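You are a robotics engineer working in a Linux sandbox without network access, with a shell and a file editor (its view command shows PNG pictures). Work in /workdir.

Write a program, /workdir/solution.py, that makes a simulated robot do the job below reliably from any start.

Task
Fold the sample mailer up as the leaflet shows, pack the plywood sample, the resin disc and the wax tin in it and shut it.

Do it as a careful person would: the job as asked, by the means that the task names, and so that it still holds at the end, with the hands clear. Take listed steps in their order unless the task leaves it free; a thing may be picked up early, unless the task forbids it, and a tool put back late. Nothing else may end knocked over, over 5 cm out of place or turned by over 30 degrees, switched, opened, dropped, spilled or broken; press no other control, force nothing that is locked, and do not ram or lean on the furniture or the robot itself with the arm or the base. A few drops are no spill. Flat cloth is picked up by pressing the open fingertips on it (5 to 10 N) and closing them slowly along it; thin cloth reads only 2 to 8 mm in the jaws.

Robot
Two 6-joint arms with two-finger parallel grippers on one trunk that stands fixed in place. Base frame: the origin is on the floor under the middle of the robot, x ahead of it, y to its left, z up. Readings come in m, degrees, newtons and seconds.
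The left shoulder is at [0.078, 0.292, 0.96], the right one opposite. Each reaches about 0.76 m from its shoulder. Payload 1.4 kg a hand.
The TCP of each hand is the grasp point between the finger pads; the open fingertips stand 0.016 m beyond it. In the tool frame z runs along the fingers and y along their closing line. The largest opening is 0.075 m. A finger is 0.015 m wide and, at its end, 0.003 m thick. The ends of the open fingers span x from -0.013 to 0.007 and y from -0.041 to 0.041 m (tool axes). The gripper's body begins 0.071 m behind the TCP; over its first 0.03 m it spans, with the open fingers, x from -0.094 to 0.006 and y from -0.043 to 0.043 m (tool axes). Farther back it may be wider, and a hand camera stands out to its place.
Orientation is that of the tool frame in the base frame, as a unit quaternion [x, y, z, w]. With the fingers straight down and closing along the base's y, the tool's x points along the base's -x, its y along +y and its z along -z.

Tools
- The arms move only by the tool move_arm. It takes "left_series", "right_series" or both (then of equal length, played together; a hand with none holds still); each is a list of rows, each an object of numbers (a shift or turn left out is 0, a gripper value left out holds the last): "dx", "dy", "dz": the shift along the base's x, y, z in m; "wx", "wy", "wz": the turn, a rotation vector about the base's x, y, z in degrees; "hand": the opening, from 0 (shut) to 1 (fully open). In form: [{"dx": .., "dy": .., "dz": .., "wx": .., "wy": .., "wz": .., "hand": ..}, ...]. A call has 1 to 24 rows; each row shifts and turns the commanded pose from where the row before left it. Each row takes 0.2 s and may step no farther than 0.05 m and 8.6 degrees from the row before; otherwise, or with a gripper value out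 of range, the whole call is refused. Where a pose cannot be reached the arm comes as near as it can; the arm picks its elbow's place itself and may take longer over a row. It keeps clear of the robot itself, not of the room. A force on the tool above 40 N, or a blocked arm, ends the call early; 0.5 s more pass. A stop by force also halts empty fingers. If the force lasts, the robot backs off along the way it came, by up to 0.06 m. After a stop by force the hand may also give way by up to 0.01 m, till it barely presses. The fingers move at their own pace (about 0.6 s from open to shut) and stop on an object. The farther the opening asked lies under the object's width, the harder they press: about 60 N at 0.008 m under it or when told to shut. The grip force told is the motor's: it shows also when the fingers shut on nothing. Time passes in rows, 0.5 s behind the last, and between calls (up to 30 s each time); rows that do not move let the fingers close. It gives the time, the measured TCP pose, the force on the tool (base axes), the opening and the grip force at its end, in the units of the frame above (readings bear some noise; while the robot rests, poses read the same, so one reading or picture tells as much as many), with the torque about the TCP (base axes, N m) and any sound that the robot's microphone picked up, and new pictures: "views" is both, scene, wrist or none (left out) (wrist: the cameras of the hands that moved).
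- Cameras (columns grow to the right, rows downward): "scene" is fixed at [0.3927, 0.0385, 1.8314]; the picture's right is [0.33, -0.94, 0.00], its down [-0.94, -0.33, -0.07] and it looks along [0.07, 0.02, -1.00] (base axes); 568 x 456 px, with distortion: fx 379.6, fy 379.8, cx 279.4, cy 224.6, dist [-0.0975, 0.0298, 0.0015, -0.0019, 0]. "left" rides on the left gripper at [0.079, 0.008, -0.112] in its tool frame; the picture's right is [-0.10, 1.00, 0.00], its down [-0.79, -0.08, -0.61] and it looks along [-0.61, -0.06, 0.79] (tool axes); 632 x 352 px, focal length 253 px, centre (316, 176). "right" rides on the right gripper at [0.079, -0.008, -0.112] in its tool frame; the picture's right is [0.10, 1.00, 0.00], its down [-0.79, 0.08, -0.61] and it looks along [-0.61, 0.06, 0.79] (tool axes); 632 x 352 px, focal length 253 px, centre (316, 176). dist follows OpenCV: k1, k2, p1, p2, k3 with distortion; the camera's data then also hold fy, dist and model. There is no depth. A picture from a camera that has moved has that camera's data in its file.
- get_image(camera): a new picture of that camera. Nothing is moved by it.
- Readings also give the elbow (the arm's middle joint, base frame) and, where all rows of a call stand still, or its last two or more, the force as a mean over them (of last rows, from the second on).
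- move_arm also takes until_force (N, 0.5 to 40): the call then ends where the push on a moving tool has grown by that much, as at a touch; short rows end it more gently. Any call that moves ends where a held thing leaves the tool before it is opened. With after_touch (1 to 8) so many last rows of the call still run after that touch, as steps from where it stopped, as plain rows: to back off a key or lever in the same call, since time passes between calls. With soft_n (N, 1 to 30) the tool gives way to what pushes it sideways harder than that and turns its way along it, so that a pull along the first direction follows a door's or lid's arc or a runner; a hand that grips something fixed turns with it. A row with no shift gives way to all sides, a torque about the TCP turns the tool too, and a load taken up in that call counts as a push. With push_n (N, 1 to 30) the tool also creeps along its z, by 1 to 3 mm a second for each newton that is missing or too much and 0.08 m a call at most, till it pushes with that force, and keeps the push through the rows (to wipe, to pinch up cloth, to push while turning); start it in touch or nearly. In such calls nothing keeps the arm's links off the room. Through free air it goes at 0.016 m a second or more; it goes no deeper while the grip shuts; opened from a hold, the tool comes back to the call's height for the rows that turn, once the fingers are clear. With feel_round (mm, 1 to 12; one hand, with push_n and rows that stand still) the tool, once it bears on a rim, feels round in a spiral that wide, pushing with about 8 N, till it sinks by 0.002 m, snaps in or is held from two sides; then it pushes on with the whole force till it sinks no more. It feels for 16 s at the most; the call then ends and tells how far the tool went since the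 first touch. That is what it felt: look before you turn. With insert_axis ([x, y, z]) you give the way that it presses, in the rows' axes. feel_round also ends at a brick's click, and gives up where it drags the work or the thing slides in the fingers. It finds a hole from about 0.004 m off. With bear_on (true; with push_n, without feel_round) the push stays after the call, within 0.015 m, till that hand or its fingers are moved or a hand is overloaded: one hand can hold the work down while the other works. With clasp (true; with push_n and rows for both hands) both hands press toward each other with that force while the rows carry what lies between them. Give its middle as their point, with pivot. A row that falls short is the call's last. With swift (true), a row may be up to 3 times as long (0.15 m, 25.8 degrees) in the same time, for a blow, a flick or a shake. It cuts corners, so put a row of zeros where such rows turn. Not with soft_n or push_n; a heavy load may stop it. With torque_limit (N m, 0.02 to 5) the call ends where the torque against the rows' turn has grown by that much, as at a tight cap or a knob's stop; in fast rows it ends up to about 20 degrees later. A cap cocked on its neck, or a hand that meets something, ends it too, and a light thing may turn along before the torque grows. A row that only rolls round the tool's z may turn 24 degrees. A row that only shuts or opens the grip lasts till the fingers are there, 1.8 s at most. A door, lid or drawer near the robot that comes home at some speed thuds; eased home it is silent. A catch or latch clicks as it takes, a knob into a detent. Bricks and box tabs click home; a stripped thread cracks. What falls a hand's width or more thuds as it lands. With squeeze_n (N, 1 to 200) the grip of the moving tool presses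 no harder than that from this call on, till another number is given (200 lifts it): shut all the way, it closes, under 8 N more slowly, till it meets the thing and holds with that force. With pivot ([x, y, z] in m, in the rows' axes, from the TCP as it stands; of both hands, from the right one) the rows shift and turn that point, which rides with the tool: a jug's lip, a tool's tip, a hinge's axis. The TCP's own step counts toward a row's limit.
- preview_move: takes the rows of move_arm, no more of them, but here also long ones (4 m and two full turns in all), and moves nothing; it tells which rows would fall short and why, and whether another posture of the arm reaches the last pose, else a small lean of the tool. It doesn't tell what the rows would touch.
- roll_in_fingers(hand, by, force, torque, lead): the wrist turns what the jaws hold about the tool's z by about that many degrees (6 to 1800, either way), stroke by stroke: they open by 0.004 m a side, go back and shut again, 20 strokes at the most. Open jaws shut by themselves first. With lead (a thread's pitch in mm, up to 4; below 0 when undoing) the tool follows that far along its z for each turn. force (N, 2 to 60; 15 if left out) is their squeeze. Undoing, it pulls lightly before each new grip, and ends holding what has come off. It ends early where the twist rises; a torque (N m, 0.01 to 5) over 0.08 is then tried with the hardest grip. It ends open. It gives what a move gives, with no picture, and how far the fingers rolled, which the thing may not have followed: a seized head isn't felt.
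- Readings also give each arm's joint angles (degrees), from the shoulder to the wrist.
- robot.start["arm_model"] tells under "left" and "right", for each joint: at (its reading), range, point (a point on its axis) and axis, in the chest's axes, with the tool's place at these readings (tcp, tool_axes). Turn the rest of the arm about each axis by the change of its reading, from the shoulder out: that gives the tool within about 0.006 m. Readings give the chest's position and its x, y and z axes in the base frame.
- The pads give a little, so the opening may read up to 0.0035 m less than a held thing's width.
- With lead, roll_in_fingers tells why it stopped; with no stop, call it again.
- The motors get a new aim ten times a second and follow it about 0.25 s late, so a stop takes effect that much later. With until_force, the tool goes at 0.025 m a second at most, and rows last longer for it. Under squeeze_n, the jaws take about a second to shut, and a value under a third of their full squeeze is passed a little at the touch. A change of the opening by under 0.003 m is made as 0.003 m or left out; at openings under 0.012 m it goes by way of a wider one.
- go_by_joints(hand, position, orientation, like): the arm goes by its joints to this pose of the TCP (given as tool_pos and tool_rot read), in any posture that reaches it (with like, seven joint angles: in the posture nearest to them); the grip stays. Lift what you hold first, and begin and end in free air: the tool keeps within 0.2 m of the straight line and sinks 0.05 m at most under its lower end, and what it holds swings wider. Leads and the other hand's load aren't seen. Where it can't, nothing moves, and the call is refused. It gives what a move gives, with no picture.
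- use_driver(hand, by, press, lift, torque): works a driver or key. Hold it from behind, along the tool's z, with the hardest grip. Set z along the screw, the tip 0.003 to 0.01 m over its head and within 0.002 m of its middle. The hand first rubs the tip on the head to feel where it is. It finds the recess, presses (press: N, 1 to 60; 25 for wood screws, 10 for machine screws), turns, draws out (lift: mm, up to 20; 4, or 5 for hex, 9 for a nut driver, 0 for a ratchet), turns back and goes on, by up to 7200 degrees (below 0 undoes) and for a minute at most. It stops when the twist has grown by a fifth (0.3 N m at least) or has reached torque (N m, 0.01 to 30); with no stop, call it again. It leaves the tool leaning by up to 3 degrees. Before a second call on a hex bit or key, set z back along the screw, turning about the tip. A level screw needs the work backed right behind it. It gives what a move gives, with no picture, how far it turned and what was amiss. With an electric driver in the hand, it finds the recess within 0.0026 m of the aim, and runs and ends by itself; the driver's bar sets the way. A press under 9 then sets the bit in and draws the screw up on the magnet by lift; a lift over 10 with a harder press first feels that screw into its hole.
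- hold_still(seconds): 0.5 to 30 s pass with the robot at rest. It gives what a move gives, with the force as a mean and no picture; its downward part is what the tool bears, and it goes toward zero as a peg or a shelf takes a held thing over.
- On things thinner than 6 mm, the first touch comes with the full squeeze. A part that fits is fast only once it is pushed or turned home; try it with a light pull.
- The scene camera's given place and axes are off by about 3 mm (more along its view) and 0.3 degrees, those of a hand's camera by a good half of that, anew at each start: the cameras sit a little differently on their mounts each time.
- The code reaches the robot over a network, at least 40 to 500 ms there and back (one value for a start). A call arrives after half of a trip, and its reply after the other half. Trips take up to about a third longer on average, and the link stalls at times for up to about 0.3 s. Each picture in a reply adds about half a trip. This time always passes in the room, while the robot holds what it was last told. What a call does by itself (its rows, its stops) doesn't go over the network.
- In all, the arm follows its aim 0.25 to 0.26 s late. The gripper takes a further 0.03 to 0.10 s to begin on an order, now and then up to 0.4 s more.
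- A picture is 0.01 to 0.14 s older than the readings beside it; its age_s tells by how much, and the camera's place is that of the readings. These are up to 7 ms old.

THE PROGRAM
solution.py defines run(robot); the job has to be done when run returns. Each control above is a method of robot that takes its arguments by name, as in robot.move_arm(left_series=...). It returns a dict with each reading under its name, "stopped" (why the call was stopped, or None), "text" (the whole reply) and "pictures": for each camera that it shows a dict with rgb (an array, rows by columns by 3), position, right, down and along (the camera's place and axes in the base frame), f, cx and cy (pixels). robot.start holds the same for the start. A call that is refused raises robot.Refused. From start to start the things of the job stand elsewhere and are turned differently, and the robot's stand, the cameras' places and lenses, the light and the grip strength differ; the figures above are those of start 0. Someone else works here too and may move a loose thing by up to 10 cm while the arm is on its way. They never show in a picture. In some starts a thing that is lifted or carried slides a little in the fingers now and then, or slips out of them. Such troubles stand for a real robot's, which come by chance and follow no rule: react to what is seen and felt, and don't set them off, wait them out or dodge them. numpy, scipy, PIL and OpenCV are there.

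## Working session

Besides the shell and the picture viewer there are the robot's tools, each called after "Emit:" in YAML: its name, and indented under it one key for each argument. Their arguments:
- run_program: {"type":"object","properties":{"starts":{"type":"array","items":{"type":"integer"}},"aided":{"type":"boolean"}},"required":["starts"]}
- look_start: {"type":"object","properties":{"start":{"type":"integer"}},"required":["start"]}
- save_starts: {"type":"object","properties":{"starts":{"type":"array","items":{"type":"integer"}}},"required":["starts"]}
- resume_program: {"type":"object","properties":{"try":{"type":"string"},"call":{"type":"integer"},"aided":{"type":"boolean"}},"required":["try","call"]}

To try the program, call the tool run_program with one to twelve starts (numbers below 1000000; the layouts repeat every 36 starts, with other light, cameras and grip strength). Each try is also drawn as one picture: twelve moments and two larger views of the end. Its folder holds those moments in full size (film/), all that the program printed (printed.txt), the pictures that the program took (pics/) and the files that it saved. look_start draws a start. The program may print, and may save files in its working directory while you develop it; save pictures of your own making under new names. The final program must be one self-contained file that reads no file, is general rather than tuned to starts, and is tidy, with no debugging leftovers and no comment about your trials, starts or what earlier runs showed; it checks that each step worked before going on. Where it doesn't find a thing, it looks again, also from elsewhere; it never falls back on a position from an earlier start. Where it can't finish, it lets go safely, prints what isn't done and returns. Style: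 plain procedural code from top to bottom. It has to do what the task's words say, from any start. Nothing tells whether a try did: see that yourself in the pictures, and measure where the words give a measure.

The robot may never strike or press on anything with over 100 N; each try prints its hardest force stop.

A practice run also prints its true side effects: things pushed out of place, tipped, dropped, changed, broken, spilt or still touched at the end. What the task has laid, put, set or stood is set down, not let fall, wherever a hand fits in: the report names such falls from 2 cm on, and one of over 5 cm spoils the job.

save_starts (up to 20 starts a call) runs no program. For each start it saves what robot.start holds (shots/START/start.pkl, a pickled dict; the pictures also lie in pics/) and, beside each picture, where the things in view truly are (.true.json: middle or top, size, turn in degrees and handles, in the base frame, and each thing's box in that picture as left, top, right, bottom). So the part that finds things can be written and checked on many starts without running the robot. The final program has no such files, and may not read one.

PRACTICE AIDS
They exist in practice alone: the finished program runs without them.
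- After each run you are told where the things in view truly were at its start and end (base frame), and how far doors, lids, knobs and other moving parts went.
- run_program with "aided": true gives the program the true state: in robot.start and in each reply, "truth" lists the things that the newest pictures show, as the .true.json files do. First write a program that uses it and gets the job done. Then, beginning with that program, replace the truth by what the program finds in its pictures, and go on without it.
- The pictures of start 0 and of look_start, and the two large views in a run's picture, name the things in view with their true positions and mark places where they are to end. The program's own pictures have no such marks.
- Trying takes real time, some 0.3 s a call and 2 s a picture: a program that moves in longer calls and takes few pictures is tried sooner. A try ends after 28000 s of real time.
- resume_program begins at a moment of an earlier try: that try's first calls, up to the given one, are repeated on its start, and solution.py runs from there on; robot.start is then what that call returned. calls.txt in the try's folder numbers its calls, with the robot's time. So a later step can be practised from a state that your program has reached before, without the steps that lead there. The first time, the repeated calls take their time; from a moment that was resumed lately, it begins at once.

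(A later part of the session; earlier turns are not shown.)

```bash
cd /workdir && ls && wc -l src/*.py && cat build.sh
```

```text
__pycache__
build.sh
chk.py
d1.py
d10.py
d11.py
d12.py
d13.py
d14.py
d15.py
d16.py
d17.py
d2.py
d20.py
d21.py
d22.py
d23.py
d24.py
d3.py
d4.py
d5.py
d6.py
d7.py
d8.py
d9.py
dev.py
exp.py
exp2.py
exp_close.py
f.sh
fit0.py
fit1.py
geo.py
k1.py
k2.py
k3.py
k4.py
k5.py
k6.py
k7.py
k8.py
lib0.py
mock.py
mont.py
opt.py
pics
runs
shots
slide_draft.py
solution.py
src
src_v060
src_v065
src_v067
src_v069
src_v070
start0
t1.py
t10.py
t11.py
t12.py
t13.py
t14.py
t15.py
t2.py
t3.py
t4.py
t5.py
t6.py
t7.py
t8.py
t9.py
top.py
util.py
v
  160 src/a_model.py
  390 src/b_see.py
  191 src/c_move.py
  155 src/d_find.py
  350 src/e_arrange.py
  488 src/f_fold.py
  109 src/g_pack.py
  150 src/h_shut.py
   78 src/y_main.py
   91 src/z_debug.py
 2162 total
#!/bin/bash
# build.sh exp.py : development build
cd /workdir; cat src/[a-y]_*.py src/z_debug.py $1 > solution.py; python3 -m py_compile solution.py && date
```

```bash
cd /workdir && cat src/e_arrange.py
```

```text
# ---------------------------------------------------------------- arranging the table

HAND_FOR = {PLY: "right", DISC: "right", TIN: "left"}
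PACKING_LEAN = {PLY: 31, DISC: 39, TIN: 25}
GRASP_HEIGHT = 7.0
MIDDLE = 45j
FRICTION_RADIUS = 135.0
WORK_X = 397.0


def pose_at(place, height, tool, opening=0.0):
    """The pose with the fingertips at this height over a place of the table."""
    return np.array([*place[:2], TABLE + height]) - tool @ TIP, tool, opening


def bearing_of(hand, place):
    return np.degrees(np.arctan2(place[1] - 300 * SIDE[hand], place[0] - 60))


def aside(hand, x=300, y=390):
    return pose_at((x, y * SIDE[hand]), 200, held(-75 * SIDE[hand], 8, 180), 75)


def way_to(hand, pose, height):
    """Up to a height, across with the wrist turning the way it can, and down to the pose."""
    start, end = (shifted(p, [0, 0, max(0, TABLE + height - (p[0] + p[1] @ TIP)[2])]) for p in (aimed(hand), pose))
    tool = forward(hand, (inverse(hand, *start[:2]) + inverse(hand, *end[:2])) / 2)[1]
    return [start, ((start[0] + end[0]) / 2, tool, start[2]), end, pose]


def travel(hand, pose, height=70, speed=200):
    return go(hand, *way_to(hand, pose, height), speed=speed)


def sweep_views():
    """Views of the whole table by all cameras, with the hands out of the way, and again from other places."""
    for x, y in ((300, 390), (260, 520), (450, 330), (250, 230)):
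        move(250, **{hand: way_to(hand, aside(hand, x, y), 200) for hand in HANDS})
        yield [shoot(name) for name in ("scene", *HANDS)]


def search_mailer():
    for views in sweep_views():
        before = belief()
        if find_mailer(views[0]) > 0.3 and look("scene")[0] > 0.6:
            return views
        recall(before)
    raise Trouble("the mailer is not to be seen")


def search_items(items):
    missing = list(items)
    for views in sweep_views():
        for item in list(missing):
            score, place = max((find_item(item, view) for view in views), key=lambda found: found[0])
            if score > 0.45:
                S["items"][item] = place
                missing.remove(item)
        if not missing:
            return
    raise Trouble(f"the {missing[0]} is not to be seen")


def survey():
    """Finds the mailer, the table's edge, the leaflet and the samples, and learns how the wrists truly stand."""
    views = search_mailer()
    S["leaflet"] = find_leaflet(views[0])
    middle = mailer_frame()[1] + mailer_frame()[0] @ [0, MIDDLE.imag, 0]
    for height, out, turned in ((130, 170, 0), (70, 160, 35)):
        paths = {}
        for hand in HANDS:
            place = np.array([np.clip(middle[0] - 110 + 2 * turned, 260, 430), np.clip(middle[1], -60, 110) + out * SIDE[hand]])
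            heading = np.degrees(np.arctan2(*(middle[:2] - place)[::-1]))
            paths[hand] = [pose_at(place, height, held(np.clip(heading, -85, 85), 8, 180), 75)]
        move(250, **paths)
        look(*HANDS)
    S["edge"] = find_table_edge(next(sweep_views()))
    search_items(SIZE)


def grasp_for(item, place, leans):
    """The heading and lean with which the hand can take or put the item at this place, or None."""
    hand, room = HAND_FOR[item], free_room([item])
    bearing = bearing_of(hand, place)
    if item == PLY:
        headings = sorted((place[2] + 90, place[2] - 90), key=lambda heading: abs(wrap(heading - bearing)))
    else:
        headings = [bearing - SIDE[hand] * angle for angle in (60, 30, 0, 90, -30, -60)]
    for least in (14, 4):
        for lean in leans:
            for heading in headings:
                tool = held(heading, lean, heading + 180)
                fingers = complex(*place[:2]) + np.array([37j, -37j]) * np.exp(1j * np.radians(heading))
                if room_at(room, fingers).min() > least and all(
                        reachable(hand, pose_at(place, height, tool)) for height in (0, 65)):
                    return heading, lean
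    return None


def draw_near(item):
    """Hooks the fingers behind an item that lies too far away, and draws it towards the shoulder."""
    hand, place = HAND_FOR[item], S["items"][item]
    bearing = bearing_of(hand, place)
    tool, outward = held(bearing - 90 * SIDE[hand], 52, bearing + 180), np.array([cos(bearing), sin(bearing), 0])
    behind = place + outward * ((footprint(item, place[2]) @ outward[:2]).max() + 24)
    if margin(hand, pose_at(behind, 35, tool)) < 0 or (place - 130 * outward)[0] < S["edge"] + 50:
        raise Trouble(f"the {item} lies out of reach")
    if not travel(hand, pose_at(behind, 8, tool), 40, 120):
        return
    go(hand, pose_at(behind - 130 * outward, 8, tool), speed=80)
    go(hand, pose_at(behind - 115 * outward, 70, tool))
    S["items"][item] = place - 120 * outward


def holds(item):
    return -6 < S["reply"][HAND_FOR[item] + "_opening"] * 1000 - SIZE[item][0] < 4


def tip_height(hand):
    return (true_arm(hand)[0] + true_arm(hand)[1] @ TIP)[2] - TABLE


def pick(item, leans):
    """Takes an item off the table; returns the lean of the grasp, or None where no grasp of these leans reaches it."""
    hand, opening = HAND_FOR[item], SIZE[item][0] + 26
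    ahead, missed = 0.0, False
    for _ in range(8):
        grasp = grasp_for(item, S["items"][item], leans)
        if grasp is None:
            return None
        heading, lean = grasp
        tool, forward_way = held(heading, lean, heading + 180), np.array([cos(heading), sin(heading), 0])
        travel(hand, pose_at(S["items"][item], 60, tool, opening), 70)
        score, place = find_item(item, shoot(hand), S["items"][item], 130)
        say(f'see {item} {score:.2f} {place} was {S["items"][item]} grasp {heading:.0f} {lean}')
        if score < 0.4:
            search_items([item])
            continue
        moved, S["items"][item] = place - S["items"][item], place
        if missed and abs(moved @ forward_way) > 5:
            ahead += 3 * np.sign(moved @ forward_way)
        twist, missed = wrap(2 * moved[2]) / 2, False
        if np.hypot(*moved[:2]) > 22 or abs(twist) > 15 or grasp_for(item, place, [lean]) is None:
            continue
        tool, place = turn([0, 0, twist]) @ tool, place + forward_way * (ahead + lean / 8) * (item != PLY)
        go(hand, pose_at(place, 32, tool, opening), speed=90)
        if go(hand, pose_at(place, GRASP_HEIGHT, tool, opening), speed=70):
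            go(hand, pose_at(place, GRASP_HEIGHT, tool), squeeze_n=25)
            S["grasp height"] = max(GRASP_HEIGHT, tip_height(hand))
            go(hand, pose_at(place, S["grasp height"] + 29, tool), speed=90)
            say(f'lifted {item} at {S["grasp height"]:.1f}', hand)
            if holds(item):
                S["carried"] = item
                return lean
        go(hand, pose_at(place, GRASP_HEIGHT + 4, tool, opening), pose_at(place, 60, tool, opening), squeeze_n=200)
        missed = True
    raise Trouble(f"the {item} cannot be picked up")


def release(item, play):
    """Lowers the item till it stands, and opens the fingers by so much."""
    hand = HAND_FOR[item]
    press(hand, 6, 3)
    go(hand, (*aimed(hand)[:2], SIZE[item][0] + play), squeeze_n=200)
    S["carried"] = None


def carry(item, place, tool):
    """Carries the item in the hand to a place, just high enough to pass over the others."""
    hand, height = HAND_FOR[item], S["grasp height"] + 29
    travel(hand, pose_at(place, height, tool), height, 130)


def set_down(item, place, tool):
    """Sets the item in the hand down at a place of the table; False if it has slipped out on the way."""
    hand = HAND_FOR[item]
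    carry(item, place, tool)
    if not holds(item):
        go(hand, (*aimed(hand)[:2], 75), squeeze_n=200)
        S["carried"] = None
        return False
    go(hand, pose_at(place, S["grasp height"] + 6, tool), speed=70)
    release(item, 20)
    let_go(hand, 55)
    S["items"][item] = np.array(place, float)
    return True


def park(item):
    """Puts an item aside, clear of the folding, and turned so that it is easy to pack."""
    hand = HAND_FOR[item]
    for _ in range(5):
        lean = pick(item, (min(31, PACKING_LEAN[item]), 15, 0, 30, 40, -15, -28, -34, -39))
        if lean is None:
            draw_near(item)
            continue
        room, first = free_room([item]), max(S["edge"] + 65, 380 if item == PLY else 330)
        r, origin = mailer_frame()
        blank = (EDGE @ r.T + origin)[:, :2]
        for place in [(x, y * SIDE[hand], 90) for y in (410, 470) for x in np.arange(first, 560, 20)]:
            grasp = grasp_for(item, place, [lean])
            if (room_at(room, np.array(complex(*place[:2]))) > 80 and np.linalg.norm(blank - place[:2], axis=1).min() > 55
                    and grasp and grasp_for(item, place, [PACKING_LEAN[item]])):
                break
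        else:
            place, grasp = S["items"][item], None
        if set_down(item, place, held(grasp[0], lean, grasp[0] + 180) if grasp else aimed(hand)[1]):
            say(f'parked {item} {np.array(place)}', hand)
            return
        search_items([item])
    raise Trouble(f"the {item} cannot be put aside")


def edge_pushes():
    """All pushes on the flat blank's rim, as complex numbers counted from its middle.

    Returns the rim, and for each push the finger's place, the outward direction there, the blank's shift and turn
    for each mm of the finger's way, and the length of that way."""
    room = cv2.distanceTransform(1 - filled((600, 600), [panel[3] + 300 for panel in PANELS.values()]), cv2.DIST_L2, 5)
    free = room[tuple(np.round(EDGE + 18 * EDGE_NORMAL + 300).astype(int).T[:2])] > 16
    points, outward = EDGE @ [1, 1j, 0] - MIDDLE, EDGE_NORMAL @ [1, 1j, 0]
    straight = (np.roll(outward, 2) / np.roll(outward, -2)).real > 0.85
    chosen, slant, length = (grid.ravel() for grid in np.meshgrid(
        np.flatnonzero(free & straight)[::4], (-16, 0, 16), (12, 25, 42, 65, 95, 130, 175, 230)))
    force = -outward[chosen] * np.exp(1j * np.radians(slant))
    spin = (points[chosen].conj() * force).imag / FRICTION_RADIUS ** 2 + 1e-9
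    speed = abs(force + 1j * spin * points[chosen])
    return points[free][::6], points[chosen] + 4 * outward[chosen], outward[chosen], force / speed, spin / speed, length


RIM, PUSH_AT, PUSH_OUT, PUSH_SHIFT, PUSH_SPIN, PUSH_LENGTH = edge_pushes()


def pushed(middle, facing, shares):
    """The blank's middle and facing after these shares of each push, and the finger's place."""
    spin = np.exp(1j * PUSH_SPIN * PUSH_LENGTH * np.array(shares)[:, None])
    middles = middle + facing * PUSH_SHIFT * (spin - 1) / (1j * PUSH_SPIN)
    return middles, facing * spin, middles + facing * spin * PUSH_AT


def remoteness(middle, facing, goal):
    """How far the blank is from its goal; far to the side, where the samples wait, counts more."""
    off = middle - goal
    return np.hypot(np.hypot(off.real, 0.6 * off.imag), 220 * np.angle(facing * 1j)) + np.maximum(0, abs(off.imag) - 90)


def rate_pushes(middle, facing, goal, room):
    """The blank's middle and facing after each push, and how far it then is from the goal; infinite if unsafe."""
    middles, facings, fingers = pushed(middle, facing, (0, 0.25, 0.5, 0.75, 1))
    fingers[0] += 12 * facing * PUSH_OUT
    gaps = room_at(room, middles[..., None] + facings[..., None] * RIM).min(2)
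    arm = fingers - 60 - 300j * np.sign(fingers[2].imag)
    outward = (np.diff(fingers, axis=0) / arm[1:]).real * abs(arm[1:]) / abs(np.diff(fingers, axis=0))
    safe = ((gaps.min(0) >= min(14, gaps[0, 0])) & (middles.real.min(0) > min(S["edge"] + 70, middle.real - 2))
            & (fingers.real.min(0) > max(S["edge"] + 16, 235)) & (room_at(room, fingers).min(0) > 45)
            & (abs(arm[1:]) < 530 - 100 * outward).all(0) & (abs(arm) < 640).all(0))
    return middles[-1], facings[-1], np.where(safe, remoteness(middles[-1], facings[-1], goal), np.inf)


def push_tool(hand, track):
    """An attitude in which the fingertips trail the wrist all along this track, so that they cannot dig in."""
    way = (track[-1] - track[0]) / abs(track[-1] - track[0])
    arm = track.mean() - 60 - 300j * SIDE[hand]
    runs = np.gradient(track) / abs(np.gradient(track))
    for back in (0, 14, 28, 40):
        lean = 24 * way - back * arm / abs(arm)
        for heading in sorted(-SIDE[hand] * np.array([25, 70, 115]), key=lambda a: abs(wrap(a - np.angle(way, deg=True)))):
            tool = held(heading, min(abs(lean), 48), np.angle(lean, deg=True))
            trail = ((tool @ [-44, 0, -180]) @ [1, 1j, 0] / runs).real
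            if trail.min() > 35 and all(reachable(hand, pose_at((z.real, z.imag), height, tool))
                                        for z in track[[0, len(track) // 2, -1]] for height in (0, 60)):
                return tool
    return None


def strokes(goal):
    """Strokes of a fingertip that take the blank towards its goal, the best first: track, force and result.

    Each push on the rim is rated together with the best one after it. Where none helps, the fingertip drags the
    blank by its top, which then follows about half of the way."""
    r, origin = mailer_frame()
    facing, room = complex(*r[:2, 0]), free_room()
    middle = complex(*origin[:2]) + facing * MIDDLE
    middles, facings, first = rate_pushes(middle, facing, goal, room)
    order = np.argsort(first)[:np.isfinite(first).sum()]
    order = np.r_[order[:50], order[50:650:6]]
    second = np.array([min(first[k], rate_pushes(middles[k], facings[k], goal, room)[2].min() + 5) for k in order])
    for k, after in sorted(zip(order, second), key=lambda pair: 0.25 * first[pair[0]] + pair[1]):
        if after < max(60, remoteness(middle, facing, goal) - 30):
            middles, facings, fingers = pushed(middle, facing, np.linspace(0, 1, int(PUSH_LENGTH[k] / 45) + 2))
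            yield np.r_[fingers[0, k] + 12 * facing * PUSH_OUT[k], fingers[1:, k]], 7, middles[-1, k], facings[-1, k]
    for length in (70, 40):
        way = (goal - middle) * min(1, length / abs(goal - middle))
        yield middle + way * np.linspace(-0.5, 1.5, 5), DRAG, middle + way, facing


DRAG = 12


def stroke(hand, tool, track, force):
    """Draws a fingertip along a track, bearing down lightly."""
    places = np.c_[track.real, track.imag]
    if abs(aimed(OTHER[hand])[0][1]) < 380:
        go(OTHER[hand], aside(OTHER[hand]), speed=250)
    travel(hand, pose_at(places[0], 7, tool), 60)
    press(hand, force, 3)
    level, lead = (aimed(hand)[0] + tool @ TIP)[2] - TABLE, np.zeros(2)
    lowest = level - 5
    for place in places[1:]:
        if not go(hand, pose_at(place + lead, level, tool), speed=110):
            break
        miss = pose_at(place, level, tool)[0] - true_arm(hand)[0]
        lead = np.clip(lead + 0.8 * miss[:2], -15, 15)
        level = max(lowest, level + np.clip((lift_force(hand) - force) / 4, -1.5, 3))
        if force > 7: say('drag', hand)
    go(hand, shifted((*true_arm(hand)[:2], 0.0), [0, 0, 60]))


def blank_goal():
    """The pose for the flat blank: before the robot with the lid away, between the table's edge and the leaflet."""
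    leaflet = XS[S["leaflet"][:, abs(YS) < 110].any(1)].min(initial=900)
    return np.array([max(min(WORK_X, leaflet - 266), S["edge"] + 92), 0, -90])


def slide_blank():
    """Pushes the flat blank by its rim till it lies at its goal."""
    goal = blank_goal()
    for _ in range(24):
        off = S["x"][POSE] - goal
        if abs(off[0]) < 9 and abs(off[1]) < 20 and abs(wrap(off[2])) < 3:
            S["x"][2] = wrap(S["x"][2])
            return
        for track, force, middle, facing in strokes(complex(*goal[:2]) - 1j * MIDDLE):
            hand = "left" if track.mean().imag > 0 else "right"
            tool = push_tool(hand, track)
            if tool is not None:
                break
        else:
            raise Trouble("the hands cannot get at the blank")
        stroke(hand, tool, track, force)
        end = middle - facing * MIDDLE
        S["x"][POSE] = end.real, end.imag, np.angle(facing, deg=True)
        may_have_slid(12, 6)
        if not look("scene")[0]:
            search_mailer()
        look(hand)
        say(f'{hand} {force} planned {end:.0f} {np.angle(facing, deg=True):.0f} est {S["x"][POSE]}')
    raise Trouble("the blank will not go to its place")
```

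```bash
cd /workdir && cat src/a_model.py src/c_move.py
```

```text
import cv2
import numpy as np
from scipy.spatial.transform import Rotation

# Lengths are in mm and angles in degrees. The mailer's own frame has its origin on the table under the middle of
# the bottom panel, x along the box (left end negative), y towards the lid and z up.
TABLE = 740.0
CARD = 2.6
HANDS = ("left", "right")
SIDE = {"left": 1, "right": -1}
OTHER = {"left": "right", "right": "left"}
DOWN = np.diag([-1.0, 1.0, -1.0])
TIP = np.array([1.0, 0.0, 14.0])
FINGER_END = np.array([[x, y, z] for z, xs, ys in ((14, (-5, 7), (0, 2.3)), (-12, (-25.6, 7.7), (0, 6.4)))
                       for x in xs for y in ys])
RANGE = np.array([[-148, 173], [-88, 118], [16, 175], [-88, 88], [2, 178], [-118, 118]], float)
S = {}


class Trouble(Exception):
    pass


def turn(vector):
    """Rotation matrix of a rotation vector."""
    angle = np.radians(np.sqrt(np.dot(vector, vector)))
    if angle < 1e-9:
        return np.eye(3)
    x, y, z = np.radians(vector) / angle
    k = np.array([[0, -z, y], [z, 0, -x], [-y, x, 0]])
    return np.eye(3) + np.sin(angle) * k + (1 - np.cos(angle)) * k @ k


def turn_between(a, b):
    return np.degrees(Rotation.from_matrix(b @ a.T).as_rotvec())


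def wrap(angle):
    return (angle + 180) % 360 - 180


def sin(angle):
    return np.sin(np.radians(angle))


def cos(angle):
    return np.cos(np.radians(angle))


# ---------------------------------------------------------------- the arms

def forward(hand, q):
    """TCP position, tool axes, and a point and the axis of each joint."""
    s = SIDE[hand]
    points = np.array([[60, 0, 919], [80, 0, 960], [80, 0, 1224], [325, 0, 1284], [325, 0, 1210], [325, 0, 1175],
                       [281, 0, 1043.7]]) + [0, 300 * s, 0]
    axes = np.array([[0, 0, -s], [0, 1, 0], [0, 1, 0], [0, 1, 0], [s, 0, 0], [0, 0, s]], float)
    tool = DOWN
    for j, angle in enumerate(q - np.array([0, 0, 90, 90, 90, 0])):
        r = turn(axes[j] * angle)
        points[j + 1:] = points[j] + (points[j + 1:] - points[j]) @ r.T
        axes[j + 1:] = axes[j + 1:] @ r.T
        tool = r @ tool
    return points[6], tool, points[:6], axes


def inverse(hand, position, tool):
    """Joint angles for a TCP pose; the elbow comes out under its range where the pose is too far away."""
    s = SIDE[hand]
    wrist = position - tool @ [44, 0, 166.3] - [60, 300 * s, 960]
    bearing = np.degrees(np.arctan2(wrist[1], wrist[0]))
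    pitch, lean, roll = Rotation.from_matrix(turn([0, 0, -bearing]) @ tool @ DOWN).as_euler("YXZ", degrees=True)
    out, up = np.hypot(wrist[0], wrist[1]) + 74 * sin(pitch) - 20, wrist[2] + 74 * cos(pitch)
    bend = np.degrees(np.arccos(np.clip((out ** 2 + up ** 2 - 264 ** 2 - 252.24 ** 2) / (2 * 264 * 252.24), -1, 1)))
    shoulder = np.degrees(np.arctan2(out, up) - np.arctan2(252.24 * sin(bend), 264 + 252.24 * cos(bend)))
    elbow = bend + 13.76
    return np.array([-s * bearing, shoulder, elbow, 180 + pitch - shoulder - elbow, 90 + s * lean, s * roll])


def hand_hulls(opening):
    """Convex pieces of the gripper, in the tool frame."""
    sections = [(14, -5, 2.3), (-12, -25.6, 6.4), (-60, -60, 24), (-71, -80, 24)]
    pieces = [np.array([[x, y, z] for x in (-94, 6) for y in (-45, 45) for z in (-71, -101)], float)]
    for s in (1, -1):
        for pair in (sections[:2], sections[1:]):
            pieces.append(np.array([[x, s * (opening / 2 + y), z] for z, back, thick in pair
                                    for x in (back, 6) for y in (0, thick)], float))
    return pieces


# ---------------------------------------------------------------- the mailer

def die_cut():
    """Each panel's parent, a point and the axis of its crease, and its outline when flat."""
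    notch = [(-11 * cos(a), -104 + 11 * sin(a)) for a in range(0, 181, 30)]
    panels = {
        "bottom": (None, None, None, [(-98.2, -46.5), (98.2, -46.5), (98.2, 46.5), (-98.2, 46.5)]),
        "front": ("bottom", (0, -46.5), (-1, 0), [(-94.8, -104), *notch, (94.8, -104), (94.8, -46.5), (-94.8, -46.5)]),
        "back": ("bottom", (0, 46.5), (1, 0), [(-94.8, 46.5), (94.8, 46.5), (94.8, 104.5), (-94.8, 104.5)]),
        "lid": ("back", (0, 104.5), (1, 0), [(-87, 104.5), (87, 104.5), (87, 194.3), (-87, 194.3)]),
        "flap": ("lid", (0, 194.3), (1, 0), [(-81, 194.3), (81, 194.3), (81, 226), (78, 236), (71, 243), (61, 246),
                                             (-61, 246), (-71, 243), (-78, 236), (-81, 226)])}
    ear = [(94.8, 50), (135.5, 50), (135.5, 87), (112, 102), (94.8, 102)]
    wing = [(87, 107), (100, 112), (113, 121), (126, 135), (135.5, 150), (135.5, 171), (87, 187)]
    for hand in HANDS:
        s = -SIDE[hand]
        for name, parent, crease, outline in [
                ("front ear", "front", 94.8, [(x, -y) for x, y in ear[::-1]]),
                ("back ear", "back", 94.8, ear),
                ("wing", "lid", 87, wing),
                ("outer", "bottom", 98.2, [(98.2, -47.5), (156.2, -47.5), (156.2, 47.5), (98.2, 47.5)]),
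                ("top", hand + " outer", 156.2, [(156.2, -44), (163.1, -44), (163.1, 44), (156.2, 44)]),
                ("inner", hand + " top", 163.1, [(163.1, -43.5), (219, -41), (219, 41), (163.1, 43.5)])]:
            panels[hand + " " + name] = (parent, (s * crease, 0), (0, -s), [(s * x, y) for x, y in outline[::s]])
    return {name: (parent, point and np.array([*point, CARD / 2]), axis and np.array([*axis, 0.0]),
                   np.array([[x, y, CARD / 2] for x, y in outline]))
            for name, (parent, point, axis, outline) in panels.items()}


PANELS = die_cut()
CREASES = list(PANELS)[1:]


def panel_frames(angles):
    """For each panel the turn and shift that take it from flat to folded, in the mailer's frame."""
    frames = {"bottom": (np.eye(3), np.zeros(3))}
    for name in CREASES:
        parent, point, axis, _ = PANELS[name]
        r, (above, shift) = turn(axis * angles.get(name, 0.0)), frames[parent]
        frames[name] = (above @ r, above @ (point - r @ point) + shift)
    return frames


def edge_samples():
    """Points along all panels' edges, the outward direction at each, and the panel's number."""
    points, normals, owners = [], [], []
    for k, (_, _, _, outline) in enumerate(PANELS.values()):
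        for a, b in zip(outline, np.roll(outline, -1, 0)):
            length = np.linalg.norm(b - a)
            count = max(1, int(length / 4))
            for i in range(count):
                points.append(a + (b - a) * (i + 0.5) / count)
                normals.append(np.array([b[1] - a[1], a[0] - b[0], 0]) / length)
                owners.append(k)
    return np.array(points), np.array(normals), np.array(owners)


def carried_by(crease):
    """Which panels move when this crease is bent."""
    names = {crease}
    for name in CREASES:
        if PANELS[name][0] in names:
            names.add(name)
    return np.array([name in names for name in PANELS])


EDGE, EDGE_NORMAL, EDGE_PANEL = edge_samples()
CARRIED = np.array([carried_by(name)[EDGE_PANEL] for name in CREASES])


# ---------------------------------------------------------------- moving
# A pose is (TCP position, tool axes, opening), truly, in the base frame.

def take(reply):
    S["reply"] = reply
    S["clicks"] += reply["text"].count("click")
    return reply


def command_for(hand, position, tool):
    """The pose to ask for so that the hand truly gets to this one, or as near as its joints allow."""
    q = inverse(hand, position, tool) - S["x"][OFFSETS[hand]]
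    return forward(hand, np.clip(q, RANGE[:, 0] + 2, RANGE[:, 1] - 2))[:2]


def aimed(hand):
    """The true pose that the hand was last sent to."""
    position, tool, opening = S["sent"][hand]
    return (*forward(hand, inverse(hand, position, tool) + S["x"][OFFSETS[hand]])[:2], opening)


def margin(hand, pose):
    """Degrees left to the nearest joint limit at this pose."""
    q = inverse(hand, pose[0], pose[1]) - S["x"][OFFSETS[hand]]
    return min((q - RANGE[:, 0]).min(), (RANGE[:, 1] - q).min())


def move(speed=150.0, **paths):
    """Takes one hand or both through their lists of poses, in step."""
    options = {key: paths.pop(key) for key in list(paths) if key not in HANDS}
    rows = {hand: [] for hand in paths}
    for k in range(max(len(path) for path in paths.values())):
        legs, count = {}, 1.0
        for hand, path in paths.items():
            position, tool, opening = path[min(k, len(path) - 1)]
            position, tool = command_for(hand, position, tool)
            shift, spin = position - S["sent"][hand][0], turn_between(S["sent"][hand][1], tool)
            count = max(count, np.linalg.norm(shift) / (0.2 * speed), np.linalg.norm(spin) / 8.4)
            legs[hand], S["sent"][hand] = (shift, spin, opening), (position, tool, opening)
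        count = int(np.ceil(count - 1e-6))
        for hand, (shift, spin, opening) in legs.items():
            values = [*(shift / count / 1000), *(spin / count), min(1.0, opening / 75)]
            rows[hand] += [dict(zip(("dx", "dy", "dz", "wx", "wy", "wz", "hand"), map(float, values)))] * count
    for first in range(0, max(len(series) for series in rows.values()), 24):
        reply = take(S["robot"].move_arm(**{hand + "_series": series[first:first + 24]
                                            for hand, series in rows.items()}, **options))
        if reply["stopped"] or "out of reach" in reply["text"]:
            if not reply["stopped"]:
                wait(0.6)
            for hand in HANDS if reply["stopped"] else paths:
                S["sent"][hand] = (*read_pose(hand), S["sent"][hand][2])
            return False
    return True


def shifted(pose, shift):
    return pose[0] + shift, pose[1], pose[2]


def press(hand, force, stiffness=6.0, reach=26.0):
    """Lowers a hand in small steps till it bears on something with this force; False if it meets nothing firm."""
    top, depth = aimed(hand), 0.0
    while depth < reach:
        missing = force - lift_force(hand)
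        if missing < -4 or missing < 2 and true_arm(hand)[0][2] > top[0][2] - depth + 0.8:
            return True
        depth += np.clip(missing / stiffness, 1.0, 3.5)
        if not go(hand, shifted(top, [0, 0, -depth]), speed=40):
            break
    return False


def held(heading, lean=0.0, toward=0.0):
    """Tool axes: the camera looks along heading, and the hand leans from upright towards a direction."""
    return turn([-lean * sin(toward), lean * cos(toward), 0]) @ turn([0, 0, heading]) @ DOWN


def at(hand, tip, tool, opening=0.0, finger=0):
    """A pose given in the mailer's frame as for the right hand, mirrored for the left.

    tip is the place of the middle between the fingertips, or, with finger, of the pad's end on that side."""
    position = np.array(tip, float) - tool @ (TIP + [0, finger * opening / 2, 0])
    if hand == "left":
        position, tool = position * [-1, 1, 1], np.diag([-1.0, 1, 1]) @ tool @ np.diag([1.0, -1, 1])
    r, origin = mailer_frame()
    return origin + r @ position, r @ tool, opening


def local(hand, pose, finger=0):
    """Where the fingertip is in this pose, in the terms of at()."""
    r, origin = mailer_frame()
    side = -SIDE[hand]
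    return r.T @ (pose[0] + pose[1] @ (TIP + [0, side * finger * pose[2] / 2, 0]) - origin) * [side, 1, 1]


def tip_of(hand, finger=0):
    return local(hand, (*true_arm(hand)[:2], S["reply"][hand + "_opening"] * 1000), finger)


def balls(hand, pose):
    """The hand and forearm as balls: centre and radius."""
    position, tool, _ = pose
    _, _, points, axes = forward(hand, inverse(hand, position, tool))
    local = np.array([[-3, 0, 0, 14], [-14, 0, -40, 26], [-20, 22, -86, 30], [-20, -22, -86, 30], [-68, 22, -86, 30],
                      [-68, -22, -86, 30], [-44, 0, -130, 40], [30, 0, -125, 18], [78, 0, -120, 22]], float)
    links = [[*points[4], 45], [*(points[3] + points[4]) / 2, 45], [*(points[4] + 60 * SIDE[hand] * axes[4]), 36]]
    links += [[*(points[3] + (points[2] - points[3]) * k / 5), 45] for k in range(6)]
    return np.vstack([np.c_[position + local[:, :3] @ tool.T, local[:, 3]], links])


def apart(a, b):
    return (np.linalg.norm(a[:, None, :3] - b[:, :3], axis=2) - a[:, 3:] - b[:, 3]).min()


def reachable(hand, pose):
    """Whether the arm gets to this pose with its joints off their limits and its wrist off the chest."""
    if margin(hand, pose) < 5:
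        return False
    wrist = balls(hand, pose)[:12]
    beyond = np.maximum(0, np.c_[wrist[:, 0] - 168, abs(wrist[:, 1]) - 400, abs(wrist[:, 2] - 885) - 35])
    return (np.linalg.norm(beyond, axis=1) - wrist[:, 3]).min() > 20


def go(hand, *poses, speed=150.0, **options):
    return move(speed, **{hand: list(poses)}, **options)


def finger_skin(opening):
    """Points on the surface of both fingers, in the tool frame."""
    z = np.arange(14, -60, -1.5)
    back, thick = (np.interp(-z, (-14, 12, 60), values) for values in ((-5, -25.6, -60), (2.3, 6.4, 24)))
    return np.vstack([np.c_[back + (7 - back) * a, s * (opening / 2 + thick * b), z]
                      for a in (0, 0.33, 0.67, 1) for b in (0, 1) for s in (1, -1)])


def against(hand, panel, spot, angles, tool, gap=0.0, opening=0.0, finger=0, level=False):
    """The pose in which a finger just touches a panel's outer face, its tip opposite a spot of the flat blank.

    As in at(), all is given as for the right hand. With level, the finger is not put lower than the spot."""
    r, shift = panel_frames(angles)[panel]
    away = -r[:, 2]
    if level and away[2] < 0:
        away = away * [1, 1, 0] / np.hypot(*away[:2])
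    skin, ray = finger_skin(opening), r.T @ away
    skin = [*spot, 0] + (skin[finger * skin[:, 1] >= 0] - TIP - [0, finger * opening / 2, 0]) @ (r.T @ tool).T
    backs = -skin[:, 2] / ray[2]
    corners = cv2.convexHull(PANELS[panel][3][:, :2].astype(np.float32))[:, 0]
    runs, offsets = np.roll(corners, -1, 0) - corners, (skin + backs[:, None] * ray)[:, None, :2] - corners
    inside = (runs[:, 0] * offsets[..., 1] - runs[:, 1] * offsets[..., 0] >= 0).all(1)
    return at(hand, r @ [*spot, 0] + shift + away * (backs[inside].max(initial=0) + gap), tool, opening, finger)


def hold(hand, spot, tool, force=22):
    """Presses the card down at a spot, and keeps pressing while the other hand works."""
    for _ in range(3):
        place = at(hand, (*spot, 6), tool)[0]
        go(hand, at(hand, (*spot, 70), tool))
        may_have_slid(1, 0.5)
        look(hand)
        if np.linalg.norm(at(hand, (*spot, 6), tool)[0] - place) < 10:
            break
        let_go(hand, 40)
    go(hand, at(hand, (*spot, 6), tool))
    if not (press(hand, force) or press(hand, force, 10)):
        raise Trouble(f"the {hand} hand cannot hold the mailer down")


def wait(seconds):
    take(S["robot"].hold_still(seconds=seconds))


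def lift_force(hand):
    return S["reply"][hand + "_force"][2]


def let_go(hand, rise=50.0):
    go(hand, shifted(aimed(hand), [0, 0, rise]))


def follow(hand, poses, lead=(0, 0, 0), speed=120):
    """Takes a hand through these poses against a load: each aim leads its pose by what the hand trailed before.

    Returns False, at once, where the hand is blocked."""
    lead = np.array(lead, float)
    for pose in poses:
        arrived = go(hand, shifted(pose, lead), speed=speed) or "left the tool" in S["reply"]["text"]
        miss = pose[0] - true_arm(hand)[0]
        if not arrived or miss[2] < -7:
            return False
        lead = np.clip(lead + 0.8 * miss, [-28, -28, -7], [28, 28, 10])
    return True
```

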